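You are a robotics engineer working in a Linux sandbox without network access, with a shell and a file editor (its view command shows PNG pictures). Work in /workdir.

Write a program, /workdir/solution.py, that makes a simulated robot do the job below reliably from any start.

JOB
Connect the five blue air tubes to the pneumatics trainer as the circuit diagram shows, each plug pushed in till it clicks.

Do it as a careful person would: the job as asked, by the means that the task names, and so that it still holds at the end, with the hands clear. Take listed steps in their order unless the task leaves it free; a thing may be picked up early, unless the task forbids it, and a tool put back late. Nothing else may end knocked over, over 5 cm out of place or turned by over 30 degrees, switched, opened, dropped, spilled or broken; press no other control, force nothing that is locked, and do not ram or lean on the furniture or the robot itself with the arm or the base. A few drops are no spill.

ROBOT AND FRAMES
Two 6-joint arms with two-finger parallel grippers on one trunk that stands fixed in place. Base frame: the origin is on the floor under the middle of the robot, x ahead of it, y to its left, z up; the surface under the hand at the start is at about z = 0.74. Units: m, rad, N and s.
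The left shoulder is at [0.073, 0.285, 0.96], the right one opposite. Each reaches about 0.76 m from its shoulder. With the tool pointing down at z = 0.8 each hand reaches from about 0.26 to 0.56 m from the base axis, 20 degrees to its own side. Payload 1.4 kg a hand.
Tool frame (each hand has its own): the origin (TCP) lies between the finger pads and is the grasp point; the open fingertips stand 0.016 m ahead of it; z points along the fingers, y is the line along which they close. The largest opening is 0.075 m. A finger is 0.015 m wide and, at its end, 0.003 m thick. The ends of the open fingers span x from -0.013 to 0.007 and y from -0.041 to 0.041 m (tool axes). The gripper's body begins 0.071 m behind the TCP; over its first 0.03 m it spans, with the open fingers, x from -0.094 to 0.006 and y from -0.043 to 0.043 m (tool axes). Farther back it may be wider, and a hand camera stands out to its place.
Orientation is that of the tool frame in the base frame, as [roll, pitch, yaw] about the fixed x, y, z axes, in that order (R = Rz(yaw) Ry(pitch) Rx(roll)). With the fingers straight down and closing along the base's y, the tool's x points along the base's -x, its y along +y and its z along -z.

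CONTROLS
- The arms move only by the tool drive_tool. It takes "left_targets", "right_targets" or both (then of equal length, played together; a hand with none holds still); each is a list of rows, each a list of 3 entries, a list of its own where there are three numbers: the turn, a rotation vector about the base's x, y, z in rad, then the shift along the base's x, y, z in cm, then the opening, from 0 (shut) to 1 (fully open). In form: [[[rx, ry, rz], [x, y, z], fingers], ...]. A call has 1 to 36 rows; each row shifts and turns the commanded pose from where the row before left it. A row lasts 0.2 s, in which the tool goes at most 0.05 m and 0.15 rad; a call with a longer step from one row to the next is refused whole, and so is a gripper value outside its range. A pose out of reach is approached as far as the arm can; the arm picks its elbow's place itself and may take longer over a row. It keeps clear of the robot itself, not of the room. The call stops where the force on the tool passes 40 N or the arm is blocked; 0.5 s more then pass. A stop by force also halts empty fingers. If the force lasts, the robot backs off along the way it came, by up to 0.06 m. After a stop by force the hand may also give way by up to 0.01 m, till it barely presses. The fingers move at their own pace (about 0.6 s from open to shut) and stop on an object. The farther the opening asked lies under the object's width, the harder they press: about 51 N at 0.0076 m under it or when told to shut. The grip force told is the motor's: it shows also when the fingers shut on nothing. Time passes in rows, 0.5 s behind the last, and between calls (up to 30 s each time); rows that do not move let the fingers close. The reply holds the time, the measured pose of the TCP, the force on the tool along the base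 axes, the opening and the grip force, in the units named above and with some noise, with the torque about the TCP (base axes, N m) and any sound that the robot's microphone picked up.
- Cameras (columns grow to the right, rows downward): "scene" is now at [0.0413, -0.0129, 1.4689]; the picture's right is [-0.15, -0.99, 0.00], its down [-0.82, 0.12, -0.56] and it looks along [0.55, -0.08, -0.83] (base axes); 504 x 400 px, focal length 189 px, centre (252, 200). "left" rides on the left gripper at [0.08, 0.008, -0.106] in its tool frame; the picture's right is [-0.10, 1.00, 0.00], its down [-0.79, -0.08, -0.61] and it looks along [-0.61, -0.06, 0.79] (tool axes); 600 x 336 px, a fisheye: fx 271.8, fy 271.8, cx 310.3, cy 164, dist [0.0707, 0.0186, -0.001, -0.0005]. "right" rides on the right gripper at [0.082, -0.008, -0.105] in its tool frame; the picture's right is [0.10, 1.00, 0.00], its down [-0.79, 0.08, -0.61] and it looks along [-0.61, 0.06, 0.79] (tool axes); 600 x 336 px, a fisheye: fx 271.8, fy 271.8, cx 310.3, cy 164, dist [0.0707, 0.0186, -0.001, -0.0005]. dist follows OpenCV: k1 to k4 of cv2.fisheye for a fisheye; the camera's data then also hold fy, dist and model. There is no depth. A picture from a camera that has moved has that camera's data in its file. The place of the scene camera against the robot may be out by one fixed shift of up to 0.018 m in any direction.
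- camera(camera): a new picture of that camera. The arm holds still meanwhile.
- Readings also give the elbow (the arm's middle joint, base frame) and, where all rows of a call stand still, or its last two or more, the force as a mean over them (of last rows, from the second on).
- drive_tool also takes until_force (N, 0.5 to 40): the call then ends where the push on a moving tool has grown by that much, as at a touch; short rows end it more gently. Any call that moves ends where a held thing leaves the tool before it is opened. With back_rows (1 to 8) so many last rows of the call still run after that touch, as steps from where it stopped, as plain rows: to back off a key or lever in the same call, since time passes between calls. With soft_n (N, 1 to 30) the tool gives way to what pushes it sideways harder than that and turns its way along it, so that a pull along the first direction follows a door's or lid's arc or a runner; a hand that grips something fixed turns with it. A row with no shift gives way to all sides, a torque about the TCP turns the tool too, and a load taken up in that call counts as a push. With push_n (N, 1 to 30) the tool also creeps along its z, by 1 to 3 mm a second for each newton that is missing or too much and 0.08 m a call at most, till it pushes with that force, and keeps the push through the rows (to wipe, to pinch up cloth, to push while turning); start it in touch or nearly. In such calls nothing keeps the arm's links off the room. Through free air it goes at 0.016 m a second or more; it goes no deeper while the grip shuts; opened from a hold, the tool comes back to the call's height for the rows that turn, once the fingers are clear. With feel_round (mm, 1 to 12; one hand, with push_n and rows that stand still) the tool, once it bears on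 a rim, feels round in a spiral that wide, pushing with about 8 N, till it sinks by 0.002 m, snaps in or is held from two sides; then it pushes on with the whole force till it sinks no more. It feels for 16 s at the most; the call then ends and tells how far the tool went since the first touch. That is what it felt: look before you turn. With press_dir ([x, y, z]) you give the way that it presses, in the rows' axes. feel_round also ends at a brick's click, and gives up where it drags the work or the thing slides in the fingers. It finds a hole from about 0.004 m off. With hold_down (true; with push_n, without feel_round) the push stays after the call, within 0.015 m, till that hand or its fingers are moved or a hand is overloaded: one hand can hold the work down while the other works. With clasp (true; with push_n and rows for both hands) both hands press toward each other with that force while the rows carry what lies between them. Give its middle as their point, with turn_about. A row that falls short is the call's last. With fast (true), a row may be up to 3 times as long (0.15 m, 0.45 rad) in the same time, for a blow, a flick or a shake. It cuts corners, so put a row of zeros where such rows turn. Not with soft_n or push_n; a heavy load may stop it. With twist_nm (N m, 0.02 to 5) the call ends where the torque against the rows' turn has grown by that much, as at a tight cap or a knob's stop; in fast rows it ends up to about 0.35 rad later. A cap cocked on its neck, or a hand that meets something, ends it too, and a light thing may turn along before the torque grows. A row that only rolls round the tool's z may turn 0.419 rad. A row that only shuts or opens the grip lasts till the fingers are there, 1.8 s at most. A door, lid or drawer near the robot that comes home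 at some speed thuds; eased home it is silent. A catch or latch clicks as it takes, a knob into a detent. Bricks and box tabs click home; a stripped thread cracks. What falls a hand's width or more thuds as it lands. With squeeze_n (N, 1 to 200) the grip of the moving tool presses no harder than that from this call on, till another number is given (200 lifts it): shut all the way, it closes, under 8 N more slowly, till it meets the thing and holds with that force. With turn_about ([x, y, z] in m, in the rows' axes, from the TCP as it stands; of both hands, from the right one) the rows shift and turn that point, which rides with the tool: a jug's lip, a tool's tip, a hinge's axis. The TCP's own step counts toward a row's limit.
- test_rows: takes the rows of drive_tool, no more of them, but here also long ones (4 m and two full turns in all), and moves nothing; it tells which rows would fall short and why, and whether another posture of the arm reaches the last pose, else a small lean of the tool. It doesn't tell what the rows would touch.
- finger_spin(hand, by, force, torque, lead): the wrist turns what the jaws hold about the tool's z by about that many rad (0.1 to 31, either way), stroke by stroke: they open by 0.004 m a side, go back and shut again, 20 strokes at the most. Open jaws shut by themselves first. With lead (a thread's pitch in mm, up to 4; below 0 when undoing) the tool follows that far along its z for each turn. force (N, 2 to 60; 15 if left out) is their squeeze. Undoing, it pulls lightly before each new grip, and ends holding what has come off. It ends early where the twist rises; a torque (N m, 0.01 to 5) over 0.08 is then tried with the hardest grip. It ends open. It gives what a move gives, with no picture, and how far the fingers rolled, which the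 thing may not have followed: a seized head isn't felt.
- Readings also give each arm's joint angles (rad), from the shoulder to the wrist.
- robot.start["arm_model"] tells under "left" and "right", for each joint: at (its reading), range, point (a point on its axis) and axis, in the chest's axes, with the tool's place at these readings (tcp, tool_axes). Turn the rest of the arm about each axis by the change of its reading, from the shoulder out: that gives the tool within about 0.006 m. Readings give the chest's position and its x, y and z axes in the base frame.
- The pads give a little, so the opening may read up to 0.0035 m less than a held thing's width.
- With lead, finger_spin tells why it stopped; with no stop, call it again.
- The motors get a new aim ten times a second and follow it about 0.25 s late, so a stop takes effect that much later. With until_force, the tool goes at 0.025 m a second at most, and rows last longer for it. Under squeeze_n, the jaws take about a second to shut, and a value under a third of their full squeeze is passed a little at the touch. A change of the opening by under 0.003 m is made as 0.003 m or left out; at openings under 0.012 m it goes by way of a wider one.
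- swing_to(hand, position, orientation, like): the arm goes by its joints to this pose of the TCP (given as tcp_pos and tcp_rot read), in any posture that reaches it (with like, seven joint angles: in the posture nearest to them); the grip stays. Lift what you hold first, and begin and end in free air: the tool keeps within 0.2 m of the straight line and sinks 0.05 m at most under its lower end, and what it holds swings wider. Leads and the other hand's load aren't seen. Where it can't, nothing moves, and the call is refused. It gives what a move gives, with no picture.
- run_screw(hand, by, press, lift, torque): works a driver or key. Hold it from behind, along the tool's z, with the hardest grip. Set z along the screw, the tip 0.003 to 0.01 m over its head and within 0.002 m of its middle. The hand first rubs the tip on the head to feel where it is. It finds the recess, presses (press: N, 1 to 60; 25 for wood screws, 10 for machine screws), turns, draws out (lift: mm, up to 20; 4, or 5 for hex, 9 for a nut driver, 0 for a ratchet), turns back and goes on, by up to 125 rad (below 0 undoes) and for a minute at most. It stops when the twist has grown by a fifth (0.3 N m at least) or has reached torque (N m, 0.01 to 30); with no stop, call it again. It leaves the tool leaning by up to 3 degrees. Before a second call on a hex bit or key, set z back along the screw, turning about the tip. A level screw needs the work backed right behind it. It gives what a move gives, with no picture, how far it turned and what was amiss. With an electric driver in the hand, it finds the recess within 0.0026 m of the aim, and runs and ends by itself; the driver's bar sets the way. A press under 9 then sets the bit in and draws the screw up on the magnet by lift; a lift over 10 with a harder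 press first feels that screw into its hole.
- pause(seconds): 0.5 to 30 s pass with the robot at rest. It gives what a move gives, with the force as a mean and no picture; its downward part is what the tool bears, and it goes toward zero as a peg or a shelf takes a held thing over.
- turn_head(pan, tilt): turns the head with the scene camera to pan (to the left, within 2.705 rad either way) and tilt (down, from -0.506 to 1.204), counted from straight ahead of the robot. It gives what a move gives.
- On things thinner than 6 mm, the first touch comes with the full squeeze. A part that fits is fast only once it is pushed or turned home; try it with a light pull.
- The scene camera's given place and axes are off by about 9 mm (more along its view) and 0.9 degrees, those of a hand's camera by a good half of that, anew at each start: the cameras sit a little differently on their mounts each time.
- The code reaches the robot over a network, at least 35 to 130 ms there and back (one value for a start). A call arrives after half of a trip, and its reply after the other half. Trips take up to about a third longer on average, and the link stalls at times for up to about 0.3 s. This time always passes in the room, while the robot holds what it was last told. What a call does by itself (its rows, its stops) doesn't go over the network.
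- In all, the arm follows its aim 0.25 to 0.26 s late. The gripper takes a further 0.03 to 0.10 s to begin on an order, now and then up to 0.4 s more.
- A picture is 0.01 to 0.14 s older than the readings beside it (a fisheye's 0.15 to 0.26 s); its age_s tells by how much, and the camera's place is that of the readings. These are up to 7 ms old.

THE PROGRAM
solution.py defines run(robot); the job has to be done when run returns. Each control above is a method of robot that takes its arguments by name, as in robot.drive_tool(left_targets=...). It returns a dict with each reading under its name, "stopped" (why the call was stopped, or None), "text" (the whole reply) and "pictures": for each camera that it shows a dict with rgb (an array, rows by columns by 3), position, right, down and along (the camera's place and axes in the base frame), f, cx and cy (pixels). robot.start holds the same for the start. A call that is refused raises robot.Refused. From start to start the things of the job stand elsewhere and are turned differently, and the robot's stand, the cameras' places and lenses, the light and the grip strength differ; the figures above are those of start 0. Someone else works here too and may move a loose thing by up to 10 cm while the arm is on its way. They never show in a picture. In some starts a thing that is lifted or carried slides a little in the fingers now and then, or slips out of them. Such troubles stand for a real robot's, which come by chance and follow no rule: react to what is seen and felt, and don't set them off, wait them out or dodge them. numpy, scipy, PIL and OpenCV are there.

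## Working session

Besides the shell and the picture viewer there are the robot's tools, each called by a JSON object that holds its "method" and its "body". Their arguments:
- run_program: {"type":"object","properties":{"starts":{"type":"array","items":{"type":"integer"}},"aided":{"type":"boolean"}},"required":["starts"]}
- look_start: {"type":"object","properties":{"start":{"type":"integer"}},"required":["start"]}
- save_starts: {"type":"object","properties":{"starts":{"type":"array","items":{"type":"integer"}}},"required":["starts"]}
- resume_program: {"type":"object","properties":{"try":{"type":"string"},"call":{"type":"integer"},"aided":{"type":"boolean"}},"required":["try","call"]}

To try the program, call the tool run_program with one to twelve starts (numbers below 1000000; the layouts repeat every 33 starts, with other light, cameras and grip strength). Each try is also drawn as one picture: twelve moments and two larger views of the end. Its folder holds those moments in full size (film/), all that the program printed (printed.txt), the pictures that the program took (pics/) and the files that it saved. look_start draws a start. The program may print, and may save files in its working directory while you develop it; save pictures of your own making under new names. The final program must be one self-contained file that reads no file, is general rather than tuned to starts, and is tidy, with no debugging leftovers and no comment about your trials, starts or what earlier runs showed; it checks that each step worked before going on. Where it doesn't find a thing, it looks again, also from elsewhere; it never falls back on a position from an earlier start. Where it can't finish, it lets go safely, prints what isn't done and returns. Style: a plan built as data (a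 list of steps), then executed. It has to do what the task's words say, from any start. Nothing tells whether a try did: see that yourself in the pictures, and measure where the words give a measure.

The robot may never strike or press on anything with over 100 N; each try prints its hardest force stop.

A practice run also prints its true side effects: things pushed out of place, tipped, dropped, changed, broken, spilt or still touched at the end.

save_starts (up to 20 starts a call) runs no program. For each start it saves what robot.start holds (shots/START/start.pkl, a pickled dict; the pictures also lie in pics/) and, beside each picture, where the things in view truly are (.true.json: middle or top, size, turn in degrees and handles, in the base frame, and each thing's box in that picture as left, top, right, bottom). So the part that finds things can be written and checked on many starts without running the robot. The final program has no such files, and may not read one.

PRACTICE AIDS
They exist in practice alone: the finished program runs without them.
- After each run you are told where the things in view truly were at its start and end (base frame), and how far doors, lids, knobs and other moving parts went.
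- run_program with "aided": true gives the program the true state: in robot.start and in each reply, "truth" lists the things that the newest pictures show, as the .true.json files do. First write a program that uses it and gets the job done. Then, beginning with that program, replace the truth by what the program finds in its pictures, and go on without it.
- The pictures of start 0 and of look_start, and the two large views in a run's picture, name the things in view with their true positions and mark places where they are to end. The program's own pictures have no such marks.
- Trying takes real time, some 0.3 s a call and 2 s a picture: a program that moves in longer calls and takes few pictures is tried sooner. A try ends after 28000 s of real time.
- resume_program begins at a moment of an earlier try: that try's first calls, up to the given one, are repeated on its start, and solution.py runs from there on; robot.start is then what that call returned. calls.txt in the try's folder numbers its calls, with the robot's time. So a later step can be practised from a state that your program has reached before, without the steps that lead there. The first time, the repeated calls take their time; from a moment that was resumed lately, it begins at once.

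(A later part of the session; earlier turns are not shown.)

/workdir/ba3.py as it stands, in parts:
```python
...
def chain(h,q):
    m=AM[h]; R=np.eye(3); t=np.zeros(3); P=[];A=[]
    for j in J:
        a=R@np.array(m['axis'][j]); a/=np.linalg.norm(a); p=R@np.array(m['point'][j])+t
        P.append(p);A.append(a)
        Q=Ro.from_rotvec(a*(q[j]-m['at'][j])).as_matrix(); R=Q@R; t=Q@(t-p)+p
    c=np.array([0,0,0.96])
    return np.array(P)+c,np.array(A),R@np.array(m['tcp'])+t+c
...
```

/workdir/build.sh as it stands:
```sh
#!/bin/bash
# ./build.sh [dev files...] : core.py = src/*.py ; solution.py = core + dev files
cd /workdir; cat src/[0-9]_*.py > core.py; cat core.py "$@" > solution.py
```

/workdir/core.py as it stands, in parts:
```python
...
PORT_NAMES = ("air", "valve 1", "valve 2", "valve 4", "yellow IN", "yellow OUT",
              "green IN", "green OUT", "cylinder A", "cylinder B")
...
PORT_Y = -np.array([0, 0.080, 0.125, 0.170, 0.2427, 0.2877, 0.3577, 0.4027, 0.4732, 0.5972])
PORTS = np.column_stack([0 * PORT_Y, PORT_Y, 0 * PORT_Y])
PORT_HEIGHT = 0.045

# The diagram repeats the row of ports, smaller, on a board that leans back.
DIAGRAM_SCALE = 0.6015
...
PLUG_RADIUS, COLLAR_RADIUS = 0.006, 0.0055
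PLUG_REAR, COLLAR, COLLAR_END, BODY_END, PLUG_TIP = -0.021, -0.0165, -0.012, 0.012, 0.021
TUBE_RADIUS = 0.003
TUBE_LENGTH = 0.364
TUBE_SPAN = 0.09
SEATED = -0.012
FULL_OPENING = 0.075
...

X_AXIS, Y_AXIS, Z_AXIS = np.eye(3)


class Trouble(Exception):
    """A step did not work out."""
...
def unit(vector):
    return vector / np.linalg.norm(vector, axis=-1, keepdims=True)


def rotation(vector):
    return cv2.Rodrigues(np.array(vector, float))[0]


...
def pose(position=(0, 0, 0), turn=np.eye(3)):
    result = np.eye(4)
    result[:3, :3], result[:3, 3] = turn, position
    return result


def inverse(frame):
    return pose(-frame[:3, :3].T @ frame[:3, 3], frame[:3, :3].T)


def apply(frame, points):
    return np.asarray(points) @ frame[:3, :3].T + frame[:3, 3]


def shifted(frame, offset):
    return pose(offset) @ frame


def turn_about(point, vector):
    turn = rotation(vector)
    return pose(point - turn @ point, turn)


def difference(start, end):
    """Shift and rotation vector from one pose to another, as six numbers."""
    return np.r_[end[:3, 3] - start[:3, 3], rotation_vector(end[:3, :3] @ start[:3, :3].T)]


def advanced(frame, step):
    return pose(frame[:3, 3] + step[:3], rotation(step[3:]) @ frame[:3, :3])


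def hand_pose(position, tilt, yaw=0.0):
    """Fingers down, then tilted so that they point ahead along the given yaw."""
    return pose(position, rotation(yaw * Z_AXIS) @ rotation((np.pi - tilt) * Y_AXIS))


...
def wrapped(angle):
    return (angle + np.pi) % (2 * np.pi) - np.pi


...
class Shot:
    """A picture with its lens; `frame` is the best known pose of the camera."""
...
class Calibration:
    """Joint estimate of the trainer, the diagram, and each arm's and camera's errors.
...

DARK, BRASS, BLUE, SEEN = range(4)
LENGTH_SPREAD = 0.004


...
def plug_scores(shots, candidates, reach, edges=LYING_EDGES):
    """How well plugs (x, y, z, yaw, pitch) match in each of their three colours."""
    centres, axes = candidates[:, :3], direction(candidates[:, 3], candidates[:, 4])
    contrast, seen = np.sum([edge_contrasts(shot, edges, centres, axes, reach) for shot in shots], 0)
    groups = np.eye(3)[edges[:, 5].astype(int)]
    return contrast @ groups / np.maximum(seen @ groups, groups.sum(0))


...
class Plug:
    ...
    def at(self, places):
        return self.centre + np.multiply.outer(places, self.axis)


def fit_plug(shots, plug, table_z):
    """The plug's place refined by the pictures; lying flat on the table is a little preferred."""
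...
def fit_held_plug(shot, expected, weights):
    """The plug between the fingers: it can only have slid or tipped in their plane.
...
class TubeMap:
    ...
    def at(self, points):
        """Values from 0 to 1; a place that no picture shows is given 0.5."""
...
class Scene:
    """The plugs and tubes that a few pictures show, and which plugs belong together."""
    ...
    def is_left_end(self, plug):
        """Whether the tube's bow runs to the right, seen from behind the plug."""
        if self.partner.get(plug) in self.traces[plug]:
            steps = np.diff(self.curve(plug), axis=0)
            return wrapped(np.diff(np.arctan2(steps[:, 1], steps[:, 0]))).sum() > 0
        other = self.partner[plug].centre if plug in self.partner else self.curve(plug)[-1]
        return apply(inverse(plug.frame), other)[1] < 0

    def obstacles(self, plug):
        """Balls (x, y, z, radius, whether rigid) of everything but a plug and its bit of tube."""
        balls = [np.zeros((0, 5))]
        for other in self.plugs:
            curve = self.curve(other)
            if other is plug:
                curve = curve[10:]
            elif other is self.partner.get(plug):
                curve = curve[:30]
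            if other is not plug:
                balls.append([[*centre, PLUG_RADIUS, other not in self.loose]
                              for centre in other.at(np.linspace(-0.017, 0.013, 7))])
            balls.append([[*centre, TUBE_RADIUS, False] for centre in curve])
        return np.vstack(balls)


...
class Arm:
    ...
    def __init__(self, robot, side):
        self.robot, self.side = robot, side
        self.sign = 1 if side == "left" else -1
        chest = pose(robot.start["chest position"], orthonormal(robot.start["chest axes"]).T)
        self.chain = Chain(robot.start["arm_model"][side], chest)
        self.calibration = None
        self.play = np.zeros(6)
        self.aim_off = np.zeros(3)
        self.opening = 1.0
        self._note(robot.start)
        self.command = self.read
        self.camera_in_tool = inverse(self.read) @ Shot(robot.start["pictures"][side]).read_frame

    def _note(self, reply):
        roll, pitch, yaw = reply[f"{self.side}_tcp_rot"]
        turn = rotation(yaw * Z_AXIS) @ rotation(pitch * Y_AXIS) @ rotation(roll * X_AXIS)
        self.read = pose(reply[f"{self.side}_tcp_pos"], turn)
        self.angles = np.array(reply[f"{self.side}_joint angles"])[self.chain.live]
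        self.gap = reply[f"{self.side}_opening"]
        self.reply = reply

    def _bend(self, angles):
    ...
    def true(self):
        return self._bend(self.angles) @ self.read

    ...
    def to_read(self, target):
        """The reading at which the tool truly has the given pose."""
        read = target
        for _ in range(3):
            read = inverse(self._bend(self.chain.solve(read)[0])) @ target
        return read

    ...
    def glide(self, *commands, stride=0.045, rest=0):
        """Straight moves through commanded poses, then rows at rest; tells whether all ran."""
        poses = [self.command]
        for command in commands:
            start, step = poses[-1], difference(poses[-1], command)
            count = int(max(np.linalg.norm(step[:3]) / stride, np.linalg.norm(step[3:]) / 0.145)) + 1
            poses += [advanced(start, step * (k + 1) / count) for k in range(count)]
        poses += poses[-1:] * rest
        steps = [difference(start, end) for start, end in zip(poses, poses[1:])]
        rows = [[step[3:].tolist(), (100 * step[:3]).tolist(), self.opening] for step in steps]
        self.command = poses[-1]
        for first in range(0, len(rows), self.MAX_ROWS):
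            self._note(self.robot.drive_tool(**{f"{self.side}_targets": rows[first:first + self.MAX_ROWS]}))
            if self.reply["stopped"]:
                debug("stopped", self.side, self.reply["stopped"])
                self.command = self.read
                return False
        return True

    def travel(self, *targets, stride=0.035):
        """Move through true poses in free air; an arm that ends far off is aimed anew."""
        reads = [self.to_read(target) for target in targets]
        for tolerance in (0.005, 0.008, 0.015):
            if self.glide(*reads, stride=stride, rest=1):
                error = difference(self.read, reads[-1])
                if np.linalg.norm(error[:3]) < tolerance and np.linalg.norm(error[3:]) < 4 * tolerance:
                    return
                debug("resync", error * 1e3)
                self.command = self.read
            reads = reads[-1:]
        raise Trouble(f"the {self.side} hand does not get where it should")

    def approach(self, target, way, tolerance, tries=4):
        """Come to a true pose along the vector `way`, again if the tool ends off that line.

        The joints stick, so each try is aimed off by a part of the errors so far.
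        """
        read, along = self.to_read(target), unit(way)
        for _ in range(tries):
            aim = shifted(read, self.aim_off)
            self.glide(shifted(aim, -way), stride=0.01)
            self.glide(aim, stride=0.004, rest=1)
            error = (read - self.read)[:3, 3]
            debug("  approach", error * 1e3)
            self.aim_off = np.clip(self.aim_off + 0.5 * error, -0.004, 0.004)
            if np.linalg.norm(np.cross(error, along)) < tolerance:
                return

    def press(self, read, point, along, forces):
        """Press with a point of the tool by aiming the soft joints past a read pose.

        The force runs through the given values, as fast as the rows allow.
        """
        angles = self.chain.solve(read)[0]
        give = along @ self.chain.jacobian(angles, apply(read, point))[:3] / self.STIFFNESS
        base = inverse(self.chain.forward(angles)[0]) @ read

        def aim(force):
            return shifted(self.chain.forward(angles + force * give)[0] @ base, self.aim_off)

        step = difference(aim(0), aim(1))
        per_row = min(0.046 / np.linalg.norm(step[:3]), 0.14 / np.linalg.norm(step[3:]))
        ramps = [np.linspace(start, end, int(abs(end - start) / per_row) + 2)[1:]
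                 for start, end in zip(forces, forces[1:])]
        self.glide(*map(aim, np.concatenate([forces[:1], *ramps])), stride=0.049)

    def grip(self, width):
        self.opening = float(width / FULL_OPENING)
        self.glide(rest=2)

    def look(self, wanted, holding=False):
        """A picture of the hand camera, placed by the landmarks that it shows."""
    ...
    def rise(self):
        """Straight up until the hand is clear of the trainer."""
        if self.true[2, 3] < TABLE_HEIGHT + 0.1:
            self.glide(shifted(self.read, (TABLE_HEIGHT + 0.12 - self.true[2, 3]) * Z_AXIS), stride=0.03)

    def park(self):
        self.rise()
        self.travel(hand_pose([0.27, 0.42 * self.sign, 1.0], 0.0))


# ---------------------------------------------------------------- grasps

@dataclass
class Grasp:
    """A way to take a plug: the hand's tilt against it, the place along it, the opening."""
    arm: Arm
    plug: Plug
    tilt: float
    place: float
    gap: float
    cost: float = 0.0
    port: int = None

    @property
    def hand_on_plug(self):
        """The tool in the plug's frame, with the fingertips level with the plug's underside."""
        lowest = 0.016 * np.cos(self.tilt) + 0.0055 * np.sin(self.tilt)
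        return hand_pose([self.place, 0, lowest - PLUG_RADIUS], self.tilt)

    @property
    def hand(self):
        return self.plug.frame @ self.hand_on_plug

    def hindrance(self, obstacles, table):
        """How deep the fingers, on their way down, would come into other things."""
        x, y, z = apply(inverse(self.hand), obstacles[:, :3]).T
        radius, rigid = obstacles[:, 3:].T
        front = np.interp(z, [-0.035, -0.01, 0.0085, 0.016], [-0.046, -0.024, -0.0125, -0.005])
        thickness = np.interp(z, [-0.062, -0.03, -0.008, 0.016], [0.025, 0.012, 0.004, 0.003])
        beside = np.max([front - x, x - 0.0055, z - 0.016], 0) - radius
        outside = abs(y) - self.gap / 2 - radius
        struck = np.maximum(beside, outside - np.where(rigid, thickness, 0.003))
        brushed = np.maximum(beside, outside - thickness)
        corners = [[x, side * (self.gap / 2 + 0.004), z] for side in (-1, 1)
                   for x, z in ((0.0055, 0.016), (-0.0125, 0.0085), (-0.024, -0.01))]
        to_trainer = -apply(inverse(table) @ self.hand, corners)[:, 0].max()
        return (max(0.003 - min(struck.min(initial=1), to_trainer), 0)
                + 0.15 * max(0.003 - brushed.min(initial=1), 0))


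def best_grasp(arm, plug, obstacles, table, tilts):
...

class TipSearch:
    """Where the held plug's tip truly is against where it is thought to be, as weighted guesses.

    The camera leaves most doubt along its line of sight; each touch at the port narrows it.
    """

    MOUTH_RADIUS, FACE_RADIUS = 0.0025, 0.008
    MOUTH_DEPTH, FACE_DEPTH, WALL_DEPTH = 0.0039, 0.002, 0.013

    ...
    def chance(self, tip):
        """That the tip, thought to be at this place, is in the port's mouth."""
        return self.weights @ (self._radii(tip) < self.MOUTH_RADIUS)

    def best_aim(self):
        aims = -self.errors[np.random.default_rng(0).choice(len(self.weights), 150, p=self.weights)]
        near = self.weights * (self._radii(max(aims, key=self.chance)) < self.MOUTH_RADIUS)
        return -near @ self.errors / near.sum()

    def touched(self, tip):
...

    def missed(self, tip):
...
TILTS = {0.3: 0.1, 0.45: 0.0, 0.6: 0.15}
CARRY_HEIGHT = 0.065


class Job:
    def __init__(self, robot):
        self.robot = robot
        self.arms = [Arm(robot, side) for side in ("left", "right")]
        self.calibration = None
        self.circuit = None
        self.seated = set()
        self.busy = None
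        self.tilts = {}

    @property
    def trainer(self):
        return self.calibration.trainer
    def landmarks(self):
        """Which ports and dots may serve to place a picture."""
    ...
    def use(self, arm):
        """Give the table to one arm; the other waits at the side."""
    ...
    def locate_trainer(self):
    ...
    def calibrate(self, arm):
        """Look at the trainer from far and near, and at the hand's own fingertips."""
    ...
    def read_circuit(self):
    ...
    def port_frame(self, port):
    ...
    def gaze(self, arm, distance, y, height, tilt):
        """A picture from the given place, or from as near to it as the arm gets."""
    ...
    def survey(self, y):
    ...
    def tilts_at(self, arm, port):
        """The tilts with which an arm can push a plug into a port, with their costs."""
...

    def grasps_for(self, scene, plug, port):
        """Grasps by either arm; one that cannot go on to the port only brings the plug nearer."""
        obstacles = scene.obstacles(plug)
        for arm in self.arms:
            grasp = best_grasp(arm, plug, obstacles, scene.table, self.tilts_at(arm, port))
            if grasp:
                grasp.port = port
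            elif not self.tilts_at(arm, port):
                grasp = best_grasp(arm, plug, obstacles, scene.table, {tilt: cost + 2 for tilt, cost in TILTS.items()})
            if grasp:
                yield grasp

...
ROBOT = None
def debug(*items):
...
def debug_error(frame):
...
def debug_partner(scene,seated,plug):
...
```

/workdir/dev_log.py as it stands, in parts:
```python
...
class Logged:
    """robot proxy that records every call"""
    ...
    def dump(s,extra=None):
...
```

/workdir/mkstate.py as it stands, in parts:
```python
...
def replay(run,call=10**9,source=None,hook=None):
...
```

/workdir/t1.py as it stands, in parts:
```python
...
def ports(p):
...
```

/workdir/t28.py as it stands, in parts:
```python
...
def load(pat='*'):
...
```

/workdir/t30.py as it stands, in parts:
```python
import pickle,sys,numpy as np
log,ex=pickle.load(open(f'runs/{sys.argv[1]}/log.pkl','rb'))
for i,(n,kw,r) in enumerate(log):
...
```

```bash
cd /workdir; cp -r src src_022; python3 - <<'E'
import re
p='src/3_arm.py'; s=open(p).read()
a=s.index('    def travel('); b=s.index('    def approach(')
s=s[:a]+'''    def travel(self, *targets, stride=0.035):
        """Move through true poses in free air; after a stop the commanded pose is found anew."""
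        reads = [self.to_read(target) for target in targets]
        for _ in range(4):
            if self.glide(*reads, stride=stride, rest=1):
                error = np.linalg.norm(difference(self.read, reads[-1]) * np.repeat([1, 0.25], 3))
                if error < (0.006 if self.adrift else 0.018):
                    self.adrift = False
                    return
                debug("resync", self.adrift, difference(self.read, reads[-1]) * 1e3)
                self.command, self.adrift = self.read, False
            reads = reads[-1:]
        raise Trouble(f"the {self.side} hand does not get where it should")

    def carry(self, *targets):
        """Move what the hand holds in short stages, and no farther once it is lost or caught."""
        for target in targets:
            start, step = self.command, difference(self.command, self.to_read(target))
            count = int(max(np.linalg.norm(step[:3]) / 0.032, np.linalg.norm(step[3:]) / 0.28)) + 1
            for stage in range(1, count + 1):
                if not self.glide(advanced(start, step * stage / count), stride=0.017) or self.gap < 0.002:
                    raise Trouble("the fingers have lost their hold")
                debug("  lag", (self.command - self.read)[:3, 3] * 1e3)
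                if np.linalg.norm((self.command - self.read)[:3, 3]) > 0.02:
                    raise Trouble("the tube is caught")

'''+s[b:]
s=s.replace('''        self.opening = 1.0
''','''        self.opening = 1.0
        self.adrift = False
        self.clicks = 0
''')
s=s.replace('''        self.reply = reply
''','''        self.clicks += "snap" in reply.get("text", "")
''')
s=s.replace('''            self._note(self.robot.drive_tool(**{f"{self.side}_targets": rows[first:first + self.MAX_ROWS]}))
            if self.reply["stopped"]:
                debug("stopped", self.side, self.reply["stopped"])
                self.command = self.read
''','''            reply = self.robot.drive_tool(**{f"{self.side}_targets": rows[first:first + self.MAX_ROWS]})
            self._note(reply)
            if reply["stopped"]:
                debug("stopped", self.side, reply["stopped"])
                self.command, self.adrift = self.read, True
''')
s=s.replace('''        self.glide(*map(aim, np.concatenate''','''        return self.glide(*map(aim, np.concatenate''')
s=s.replace("The force runs through the given values, as fast as the rows allow.","The force runs through the given values, as fast as the rows allow; tells whether all ran.")
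open(p,'w').write(s)

p='src/2_plugs.py'; s=open(p).read()
a=s.index('    def obstacles(')
s=s[:a]+'''    def handles(self, plug):
        """Places by which a plug can be dragged, as made-up plugs: itself and its half of the tube."""
        curve, handles = self.curve(plug), [plug]
        for k in range(4, min(len(curve) - 2, 29), 3):
            x, y, _ = curve[k - 2] - curve[k + 2]
            centre = np.maximum(curve[k], [-np.inf, -np.inf, self.table[2, 3] + PLUG_RADIUS - 0.001])
            handles += [Plug(centre, np.arctan2(way * y, way * x), 0.0) for way in (1, -1)]
        return handles

    def obstacles(self, plug, whole_tube=False):
        """Balls (x, y, z, radius, kind) of everything but a plug and its half, or all, of the tube."""
        balls = [np.zeros((0, 5))]
        for other in self.plugs:
            is_partner = other is self.partner.get(plug)
            if other is plug or (is_partner and whole_tube):
                continue
            is_loose = other in self.loose
            hangs = not is_loose and self.partner.get(other) not in self.loose
            balls.append([[*centre, PLUG_RADIUS, LOOSE if is_loose else RIGID]
                          for centre in other.at(np.linspace(-0.017, 0.013, 7))])
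            balls.append([[*centre, TUBE_RADIUS, HANGING if hangs else LOOSE]
                          for centre in self.curve(other)[:26 if is_partner else 36]])
        return np.vstack(balls)

'''
s=s.replace("DARK, BRASS, BLUE, SEEN = range(4)\n","DARK, BRASS, BLUE, SEEN = range(4)\nLOOSE, HANGING, RIGID = range(3)\n")
open(p,'w').write(s)

p='src/4_grasp.py'; s=open(p).read()
b=s.index('class TipSearch')
s='''# ---------------------------------------------------------------- grasps

@dataclass
class Grasp:
    """A way to take a plug: the hand's tilt against it, the place along it, the opening.

    The plug then goes into `port`, or the hand drags it to the pose `goal`.
    """
    arm: Arm
    plug: Plug
    tilt: float = 0.45
    place: float = -0.01
    gap: float = 0.03
    cost: float = 0.0
    port: int = None
    goal: np.ndarray = None

    @property
    def hand(self):
        """The tool's pose, with the fingertips level with the plug's underside."""
        lowest = 0.016 * np.cos(self.tilt) + 0.0055 * np.sin(self.tilt)
        return self.plug.frame @ hand_pose([self.place, 0, lowest - PLUG_RADIUS], self.tilt)

    def hindrance(self, obstacles, table):
        """How deep the fingers, on their way down, would come into other things."""
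        hand = self.hand
        x, y, z = apply(inverse(hand), obstacles[:, :3]).T
        radius, kind = obstacles[:, 3:].T
        front = np.interp(z, [-0.035, -0.01, 0.0085, 0.016], [-0.046, -0.024, -0.0125, -0.005])
        thickness = np.interp(z, [-0.062, -0.03, -0.008, 0.016], [0.025, 0.012, 0.004, 0.003])
        beside = np.max([front - x, x - 0.0055, z - 0.016], 0) - radius
        outside = abs(y) - self.gap / 2 - radius
        struck = np.maximum(beside, outside - np.where(kind == RIGID, thickness, 0.003))
        brushed = np.maximum(beside, outside - thickness)
        corners = [[x, side * (self.gap / 2 + 0.004), z] for side in (-1, 1)
                   for x, z in ((0.0055, 0.016), (-0.0125, 0.0085), (-0.024, -0.01))]
        to_trainer = -apply(inverse(table) @ hand, corners)[:, 0].max()
        overhang = apply(inverse(table) @ hand, HAND_OUTLINE)[:, 1].max() - SIDE_ROOM
        return (max(0.003 - min(struck.min(initial=1), to_trainer), 0)
                + 0.15 * max(0.003 - brushed.min(initial=1), 0) + 0.2 * max(overhang, 0))


def best_grasp(arm, plug, obstacles, table, tilts, places=(-0.010, -0.006, -0.014)):
    """The least hindered grasp; `tilts` gives the extra cost of each tilt that may be used."""
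    grasps = []
    for tilt, extra in tilts.items():
        room = arm.room(Grasp(arm, plug, tilt).hand)
        if room > 0.02:
            for place, gap in itertools.product(places, (0.03, 0.024, 0.019)):
                grasp = Grasp(arm, plug, tilt, place, gap)
                depth = grasp.hindrance(obstacles, table)
                grasp.cost = (400 * depth + 1000 * max(depth - 0.005, 0) + extra + 2 * max(0.15 - room, 0)
                              + 40 * abs(place - places[0]) + 20 * (0.03 - gap))
                grasps.append(grasp)
    return min(grasps, key=lambda grasp: grasp.cost, default=None)


def crowding(plug, obstacles, table):
    """How badly a plug would lie that is expected somewhere near the given place."""
    return 150 * Grasp(None, plug, gap=0.045).hindrance(obstacles, table)


def drag_cost(start, end, obstacles):
    """The cost of moving shut fingers over the table: the way, and how far they push hanging tubes."""
    fixed = obstacles[obstacles[:, 4] != LOOSE]
    way = np.linspace(start[:2, 3], end[:2, 3], 20)
    gaps = np.linalg.norm(way[:, None] - fixed[:, :2], axis=-1) - fixed[:, 3] - 0.01
    touching = np.maximum.accumulate((gaps < 0).any(1))
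    length = np.linalg.norm(way[-1] - way[0])
    pushed = length * touching.mean()
    return (3 * length + 30 * pushed + 200 * max(pushed - 0.035, 0)
            + 20 * (gaps[:, fixed[:, 4] == RIGID] < 0.005).any())


'''+s[b:]
open(p,'w').write(s)

p='src/0_base.py'; s=open(p).read()
s=s.replace('''
X_AXIS, Y_AXIS''','''HAND_OUTLINE = np.array([[-0.094, -0.06, -0.09], [-0.094, 0.06, -0.09], [0, -0.06, -0.09],
                         [0, 0.06, -0.09], [0.1, -0.025, -0.11], [0.1, 0.025, -0.11]])

X_AXIS, Y_AXIS''')
s=s.replace('''PORT_HEIGHT = 0.045
''','''PORT_HEIGHT = 0.045
SIDE_ROOM = 0.18
''')
open(p,'w').write(s)

p='src/5_job.py'; s=open(p).read()
a=s.index('    def grasps_for(')
s=s[:a]+'''    def landing(self, first, second, spread):
        """Where the free plug lies when its tube runs from the first port in a bow spread by an angle."""
        side = np.sign(PORT_Y[second] - PORT_Y[first])
        place = [-0.004 - 0.13 * spread, PORT_Y[first] + side * (TUBE_SPAN + 0.07 * spread), PLUG_RADIUS]
        return Plug(apply(self.calibration.table, place), self.calibration.values[3] + side * spread, 0.0)

    def new_tube_wishes(self, scene, pair):
        """Each end of each loose tube, for the port on its side; the leftmost tube is best."""
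        free = [plug for plug in scene.loose if scene.partner.get(plug) not in scene.seated.values()]
        middles = [np.mean([scene.curve(end)[:15, 1].mean() for end in (plug, scene.partner.get(plug, plug))])
                   for plug in free]
        for plug, middle in zip(free, middles):
            first, second = sorted(pair, reverse=not scene.is_left_end(plug))
            drag = (self.port_frame(first)[1, 3] - plug.centre[1]) * np.sign(second - first)
            obstacles = scene.obstacles(plug, whole_tube=True)
            landings = [self.landing(first, second, np.clip(spread + 8 * drag, 0.1, 1.1)) for spread in (0.2, 0.5)]
            cost = (np.mean([min(crowding(other, obstacles, scene.table), 1.5) for other in landings])
                    + 3 * abs(drag) + 20 * (max(middles) - middle)
                    + 2 * (plug not in scene.partner) + 5 * max(0.5 - plug.score, 0))
            turned = plug.yaw - np.clip(plug.yaw, -1.2, 1.2) * (abs(plug.yaw) > 0.6)
            y = apply(inverse(scene.table), plug.centre)[1]
            yield Wish(plug, first, cost, [Plug(apply(scene.table, [x, y + aside, PLUG_RADIUS]), turned, 0.0)
                                           for x in (-0.05, -0.09, -0.13) for aside in np.linspace(-0.12, 0.12, 9)])

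    def other_end_wishes(self, scene, pair):
        """The free end of the tube that is in one of the pair's ports."""
        first, second = pair if pair[0] in self.seated else pair[::-1]
        plug = scene.partner.get(scene.seated[first])
        certainty = scene.certainty(scene.seated[first])
        debug("certainty", certainty)
        debug_partner(scene, scene.seated[first], plug)
        if plug:
            places = [self.landing(first, second, spread) for spread in np.linspace(0, 1.2, 9)]
            yield Wish(plug, second, 0.0, places, doubt=max(8 - certainty, 0))

    def direct_grasps(self, scene, wish):
        obstacles = scene.obstacles(wish.plug)
        for arm in self.arms:
            grasp = best_grasp(arm, wish.plug, obstacles, scene.table, self.tilts_at(arm, wish.port))
            if grasp:
                grasp.port = wish.port
                grasp.cost += wish.cost + wish.doubt + 0.2 * (arm is not self.busy)
                yield grasp

    def dragging_grasps(self, scene, wish):
        """Grasps on the plug or its tube that drag the plug to a better place."""
        plug, obstacles = wish.plug, scene.obstacles(wish.plug)
        places = []
        for place in wish.places:
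            if np.linalg.norm(place.centre - plug.centre) > 0.022:
                reached = any(self.tilts_at(arm, wish.port) and arm.room(Grasp(arm, place).hand) > 0.05
                              for arm in self.arms)
                distance = abs(place.centre[1] - self.port_frame(wish.port)[1, 3])
                cost = crowding(place, obstacles, scene.table) + (2 * distance if reached else 2 + 10 * distance)
                places.append((cost, place))
        for handle, arm in itertools.product(scene.handles(plug), self.arms):
            grasp = best_grasp(arm, handle, obstacles, scene.table, {0.0: 0.0, 0.35: 0.1},
                               [-0.01 * (handle is plug)])
            if grasp is None:
                continue
            goals = []
            for cost, place in places:
                turn = turn_about(plug.centre, wrapped(place.yaw - plug.yaw) * Z_AXIS)
                goal = shifted(turn @ grasp.hand, (place.centre - plug.centre) * [1, 1, 0] + 0.004 * Z_AXIS)
                goals.append((cost + drag_cost(grasp.hand, goal, obstacles), goal))
            for cost, goal in sorted(goals, key=lambda entry: entry[0])[:5]:
                if arm.room(goal) > 0.02:
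                    grasp.goal = goal
                    grasp.cost += wish.cost + cost + 6 * np.linalg.norm(handle.centre - plug.centre)
                    yield grasp
                    break

    def choose(self, scene, wishes, tried):
        """The best next grasp; those like the ones already tried cost more."""
        def cost(grasp):
            alike = [other for other in tried if (other.port is None) == (grasp.port is None)]
            near = sum(np.linalg.norm(other.plug.centre - grasp.plug.centre) < 0.012 for other in alike)
            return grasp.cost + 1.5 * near + (grasp.port is None) * (DRAG_COST + 0.7 * len(alike))

        grasps = [grasp for wish in wishes for grasp in self.direct_grasps(scene, wish)]
        for wish in sorted(wishes, key=lambda wish: wish.cost)[:3]:
            if wish.cost + DRAG_COST < min(map(cost, grasps), default=np.inf):
                grasps += self.dragging_grasps(scene, wish)
        debug("options", [(g.arm.side[0], g.port, round(float(g.plug.centre[1]), 3), round(float(cost(g)), 1)) for g in sorted(grasps, key=cost)[:5]])
        return min(grasps, key=cost, default=None)

    # ------------------------------------------------------------ handling

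    def reach_for(self, grasp, scene):
        """Bring the open fingers round the grasp's plug or tube; a plug is measured anew on the way."""
        arm, shots = grasp.arm, scene.shots
        arm.opening = grasp.gap / FULL_OPENING
        if arm is not self.busy:
            self.use(arm)
            x, y = apply(inverse(scene.table), grasp.plug.centre)[0], grasp.plug.centre[1]
            shots = [self.gaze(arm, 0.08 - x, y + aside * arm.sign, 0.15, 0.0) for aside in (0.08, -0.06)]
        hover = grasp.hand @ pose(-0.04 * Z_AXIS)
        arm.travel(shifted(hover, 0.06 * Z_AXIS), hover)
        close_up = arm.look(self.landmarks()).shot
        if grasp.plug in scene.loose:
            plug = fit_plug(shots + [close_up], grasp.plug, scene.table[2, 3])
            still_there = plug_scores([close_up], np.r_[plug.centre, plug.yaw, plug.pitch][None], 2.5)[0]
            debug("refit", (plug.centre - grasp.plug.centre) * 1e3, plug.score, still_there, debug_error(plug.frame))
            if still_there[[DARK, BRASS]].max() < 0.2:
                raise Trouble("the plug is no longer where it was seen")
            grasp.plug = plug
        hand = grasp.hand
        arm.approach(hand @ pose(-0.012 * Z_AXIS), 0.012 * hand[:3, 2], grasp.gap / 2 - PLUG_RADIUS - 0.002)
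        arm.glide(shifted(arm.to_read(hand), arm.aim_off), stride=0.005, rest=1)
        debug("at grasp", difference(hand, arm.true) * 1e3)

    def drag(self, grasp):
        grasp.arm.grip(0.003)
        debug("closed on tube", grasp.arm.gap)
        if grasp.arm.gap < 0.004:
            raise Trouble("the fingers did not close on the tube")
        grasp.arm.carry(shifted(grasp.hand, 0.006 * Z_AXIS), grasp.goal)

    def close_on(self, grasp):
        """Grip the plug; returns its frame in the tool's."""
        grasp.arm.grip(0.0)
        debug("closed", grasp.arm.gap, difference(grasp.hand, grasp.arm.true) * 1e3)
        if not grasp.arm.holds_plug:
            raise Trouble("the fingers did not close on the plug")
        held = inverse(grasp.arm.true) @ grasp.plug.frame
        return pose(held[:3, 3] * [1, 0, 1], rotation(np.arctan2(-held[2, 0], held[0, 0]) * Y_AXIS))

    def hand_for(self, held, port, tip):
        """The tool's pose that puts the held plug's tip at a place in a port's frame."""
        return self.port_frame(port) @ pose(tip - PLUG_TIP * X_AXIS) @ inverse(held)

    def see_held(self, arm, held, weights):
        shot = arm.look(self.landmarks(), holding=True).shot
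        frame, scores = fit_held_plug(shot, arm.true @ held, weights)
        debug("held", arm.gap, debug_error(arm.true @ held), debug_error(frame), scores)
        if not arm.holds_plug or scores.max() < 0.4:
            raise Trouble("the plug has slipped")
        return inverse(arm.true) @ frame

    def over_table(self, port):
        """The hand's pose in which the held plug is seen against the table."""
        place = apply(self.port_frame(port), [-0.14, 0, CARRY_HEIGHT + 0.015 - PORT_HEIGHT])
        return hand_pose(place, 0.3, self.calibration.values[3])

    def present(self, arm, held, port):
        """See how the plug sits in the fingers, then bring it before the port."""
        for _ in range(3):
            arm.carry(self.over_table(port))
            arm.glide(rest=1)
            held = self.see_held(arm, held, [0.4, 0.25, 0.35])
            arm.carry(self.hand_for(held, port, [-0.035, 0, 0.012]))
            arm.travel(self.hand_for(held, port, [-0.012, 0, 0]), stride=0.015)
            again = self.see_held(arm, held, [0, 0.4, 0.6])
            if np.linalg.norm(apply(again, COLLAR * X_AXIS) - apply(held, COLLAR * X_AXIS)) < 0.002:
                break
        return held

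    def push_home(self, arm, held, port):
        """Push firmly, and once more if the plug moved in without a click."""
        along, clicks, start = self.port_frame(port)[:3, 0], arm.clicks, arm.read
        for force in (22, 26):
            ran = arm.press(shifted(arm.read, 0.003 * along), apply(held, PLUG_TIP * X_AXIS), along,
                            [5, force, force, force, 5])
            debug("pulse", force, (arm.read - start)[:3, 3] * 1e3, arm.clicks > clicks)
            if arm.clicks > clicks or not ran or (arm.read - start)[:3, 3] @ along < 0.001:
                break

    def insert(self, arm, held, port):
        """Feel for the port's mouth and push; tells whether the plug clicked."""
        frame, tip, clicks = self.port_frame(port), apply(held, PLUG_TIP * X_AXIS), arm.clicks
        along = frame[:3, 0]

        def tip_place():
            return apply(inverse(frame) @ arm.true, tip)

        search = TipSearch(unit(tip_place() - (inverse(frame) @ arm.true @ arm.camera_in_tool)[:3, 3]))
        for _ in range(4):
            aim = search.best_aim()
            arm.approach(self.hand_for(held, port, aim - 0.002 * X_AXIS), 0.010 * along, 0.001, 3)
            arm.press(arm.to_read(self.hand_for(held, port, aim)), tip, along, [1.5, 3, 5, 5])
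            touch = tip_place()
            search.touched(touch)
            debug("probe", aim * 1e3, touch * 1e3, search.chance(touch))
            if search.chance(touch) > 0.35:
                self.push_home(arm, held, port)
                search.missed(touch)
            if arm.clicks > clicks:
                return True
            arm.glide(arm.read, shifted(arm.read, -(0.015 + max(tip_place()[0], 0)) * along), stride=0.02)
            if not arm.holds_plug:
                raise Trouble("the plug has slipped")
            arm.travel(self.hand_for(held, port, aim - 0.012 * X_AXIS))
        return False

    def deliver(self, grasp):
        """Take the plug to its port; if that fails it is laid back where it was."""
        arm, port, table = grasp.arm, grasp.port, self.calibration.table
        held = self.close_on(grasp)
        x, _, height = apply(inverse(table), grasp.plug.centre)
        raised = shifted(arm.true, 0.015 * Z_AXIS)
        lifted = shifted(arm.true, [min(-0.05 - x, 0), 0, max(CARRY_HEIGHT - height, 0.02)])
        try:
            arm.carry(raised, lifted)
            for _ in range(3):
                held = self.present(arm, held, port)
                if self.insert(arm, held, port):
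                    self.seated.add(port)
                    return
            raise Trouble(f"the plug does not go into {PORT_NAMES[port]}")
        except Trouble:
            if arm.gap > 0.002:
                back = shifted(arm.read, min(-0.06 - apply(inverse(table), arm.true[:3, 3])[0], 0) * X_AXIS)
                arm.glide(back, arm.to_read(lifted), arm.to_read(shifted(raised, -0.01 * Z_AXIS)), stride=0.02)
            raise

    def let_go(self, arm, gap=0.024):
        arm.glide(arm.read, stride=0.02, rest=1)
        arm.grip(gap)
        arm.glide(arm.read @ pose(-0.05 * Z_AXIS), stride=0.02)
        arm.rise()

    def plug_in(self, pair):
        """Bring one more plug into one of the pair's ports."""
        started = self.seated & set(pair)
        home = np.mean([self.port_frame(port)[1, 3] for port in pair])
        if started:
            first, second = pair if pair[0] in started else pair[::-1]
            home = self.landing(first, second, 0.0).centre[1]
        elsewhere = itertools.cycle([home - 0.12, home + 0.12] + ([home] if started else [-0.3, 0.3, 0.0]))
        y, tried = home, []
        for _ in range(ATTEMPTS):
            scene = self.survey(y)
            wishes = list((self.other_end_wishes if started else self.new_tube_wishes)(scene, pair))
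            grasp = self.choose(scene, wishes, tried)
            if grasp is None:
                debug("no grasp")
                y = next(elsewhere)
                continue
            debug("GRASP", pair, grasp.arm.side, grasp.port, apply(inverse(scene.table), grasp.plug.centre), grasp.plug.yaw, grasp.tilt, grasp.place, grasp.gap, grasp.cost, None if grasp.goal is None else difference(grasp.hand, grasp.goal))
            if abs(grasp.plug.centre[1] - y) > 0.25:
                y = grasp.plug.centre[1]
                continue
            tried.append(grasp)
            try:
                self.reach_for(grasp, scene)
                if grasp.port is None:
                    self.drag(grasp)
                else:
                    self.deliver(grasp)
                    return
            except Trouble as trouble:
                debug("TROUBLE", trouble)
            finally:
                self.let_go(grasp.arm, min(grasp.gap, 0.024))
        raise Trouble("no plug could be brought in")

    def connect(self, pair):
        while not set(pair) <= self.seated:
            self.plug_in(pair)

'''
s=s.replace('''CARRY_HEIGHT = 0.065

''','''CARRY_HEIGHT = 0.065
DRAG_COST = 1.3
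ATTEMPTS = 12


@dataclass
class Wish:
    """A plug that might go into a port next, and the places to which it could be dragged first."""
    plug: Plug
    port: int
    cost: float
    places: list
    doubt: float = 0.0

''')
open(p,'w').write(s)
s=open('src/0_base.py').read().replace("TUBE_SPAN = 0.09","TUBE_SPAN = 0.087"); open('src/0_base.py','w').write(s)
E
cat > dev_run.py <<'E'
def run(robot):
    robot=Logged(robot); job=Job(robot)
    try:
        job.locate_trainer()
        for arm in job.arms: job.calibrate(arm)
        job.read_circuit()
        for pair in sorted(job.circuit,key=max):
            job.connect(pair)
        job.survey(0.2); job.survey(-0.2)
        job.busy.park(); robot.camera(camera='scene')
    except Exception: debug(traceback.format_exc()); print(traceback.format_exc()[-200:])
    finally: print('seated',len(job.seated),'calls',len(robot.log)); robot.dump(job.calibration.values)
E
./build.sh dev_log.py dev_run.py
cat > t33.py <<'E'
"""offline: run the new chooser on the scenes of an old run"""
import sys,pickle,numpy as np,mkstate,time,importlib,core
rec=[]
def hook(m):
    def ds(s):
        fr=sys._getframe(2); job=fr.f_locals['self']
        rec.append((m.ROBOT and len(m.ROBOT.log)-1,s.shots,job.calibration.values.copy(),set(job.seated),fr.f_locals['pair'],job.busy.side,job.calibration.usual))
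    m.debug_scene=ds
m,out=mkstate.replay(sys.argv[1],hook=hook)
log,_=pickle.load(open(f'runs/{sys.argv[1]}/log.pkl','rb'))
def sh(s):
    n=core.Shot.__new__(core.Shot); n.__dict__.update(s.__dict__); return n
pickle.dump(({k:v for k,v in log[0][2].items()},[(c,[sh(s) for s in shots],v,se,p,b) for c,shots,v,se,p,b,u in rec]),open(f'/tmp/sc_{sys.argv[1]}.pkl','wb'))
E
cat > t34.py <<'E'
import sys,pickle,time,types
from core import *
import core
start,rec=pickle.load(open(f'/tmp/sc_{sys.argv[1]}.pkl','rb'))
job=Job(types.SimpleNamespace(start=start)); job.calibration=Calibration(np.zeros(3),{a.side:a.chain.usual for a in job.arms}); job.circuit=[(0,1),(2,6),(3,4),(5,8),(7,9)]
for a in job.arms: a.calibration=job.calibration
for c,shots,v,se,pair,b in rec:
    if len(sys.argv)>2 and str(c) not in sys.argv[2:]: continue
    job.calibration.values=v; job.seated=se; job.busy=job.arms[b=='right']; t=time.time()
    scene=Scene(shots,job.calibration,se,[p for p in job.circuit if set(p)<=se]); t1=time.time()
    w=list((job.other_end_wishes if se&set(pair) else job.new_tube_wishes)(scene,pair))
    g=job.choose(scene,w,[])
    if g: debug(c,'GRASP',pair,g.arm.side,g.port,apply(inverse(scene.table),g.plug.centre),g.plug.yaw,g.tilt,g.gap,None if g.goal is None else difference(g.hand,g.goal),'t',t1-t,time.time()-t1)
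E
export OMP_NUM_THREADS=1 OPENBLAS_NUM_THREADS=1; (python3 t33.py 022_start5 & python3 t33.py 022_start9; wait) ; python3 t34.py 022_start5 45 103 195 258 & python3 t34.py 022_start9 194 308 394 > /tmp/o; wait; cat /tmp/o
```

```text
Traceback (most recent call last):
  File "sol", line 1544, in run
  File "sol", line 1482, in plug_in
sol.Trouble: no plug for (3, 4)

seated 5 calls 308
Traceback (most recent call last):
  File "sol", line 1544, in run
  File "sol", line 1482, in plug_in
sol.Trouble: no plug for (7, 9)

seated 8 calls 411
options [('l', 1, 0.244, 0.1), ('l', 0, 0.329, 0.1), ('l', 0, 0.192, 2.9), ('l', 1, 0.108, 2.9), ('l', 1, -0.055, 7.2)]
45 GRASP (0, 1) left 1 [-0.118 -0.061  0.006] 0.0272 0.45 0.03 None t 3.8382 0.1999
options [('l', 2, 0.193, 0.0), ('l', 6, 0.11, 0.6), ('r', 6, 0.11, 0.7), ('l', 6, -0.057, 3.9), ('r', 6, -0.057, 4.0)]
103 GRASP (2, 6) left 2 [-0.111 -0.112  0.006] -0.0885 0.45 0.03 None t 3.5108 0.1836
options [('l', 4, 0.193, 3.9), ('l', 4, 0.066, 7.2), ('r', 4, 0.066, 7.5), ('l', 4, -0.218, 9.0), ('l', 3, -0.158, 9.1)]
195 GRASP (3, 4) left 4 [-0.111 -0.112  0.006] -0.0977 0.45 0.03 None t 3.683 0.1621
certainty 37.9877
options [('l', None, 0.122, 2.5), ('l', None, 0.122, 2.5), ('r', None, 0.122, 2.5), ('l', None, 0.037, 2.9), ('r', None, 0.037, 2.9)]
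258 GRASP (3, 4) left None [-0.213 -0.184  0.025] -2.0128 0.0 0.03 [ 0.017 -0.008  0.004  0.     0.     0.367] t 3.6753 0.5752
options [('l', 3, 0.023, 1.8), ('r', 3, 0.023, 2.3), ('l', 4, -0.052, 3.1), ('r', 4, -0.052, 3.4), ('l', 3, -0.178, 4.5)]
194 GRASP (3, 4) left 3 [-0.12  -0.232  0.005] 0.4572 0.3 0.024 None t 3.7581 0.218
options [('r', 5, -0.328, 0.9), ('r', 8, -0.405, 2.1)]
308 GRASP (5, 8) right 5 [-0.088 -0.583  0.005] 0.4071 0.45 0.03 None t 2.8679 0.0957
options [('l', None, -0.023, 6.9), ('r', None, -0.023, 6.9), ('l', None, -0.021, 7.0), ('r', None, -0.021, 7.0), ('l', None, -0.018, 7.1)]
394 GRASP (7, 9) left None [-0.177 -0.278  0.007] -0.0895 0.0 0.03 [-0.015 -0.09   0.004  0.     0.     0.   ] t 3.0818 0.4463
```

```bash
cd /workdir; sed -i 's/cost + 6 \* np.linalg.norm(handle.centre - plug.centre)/cost + 14 * np.linalg.norm(handle.centre - plug.centre)/; s/doubt=max(8 - certainty, 0))/doubt=0.6 * max(8 - certainty, 0))/' src/5_job.py; ./build.sh dev_log.py dev_run.py; python3 -c "import solution"
```

```text
(no output)
```

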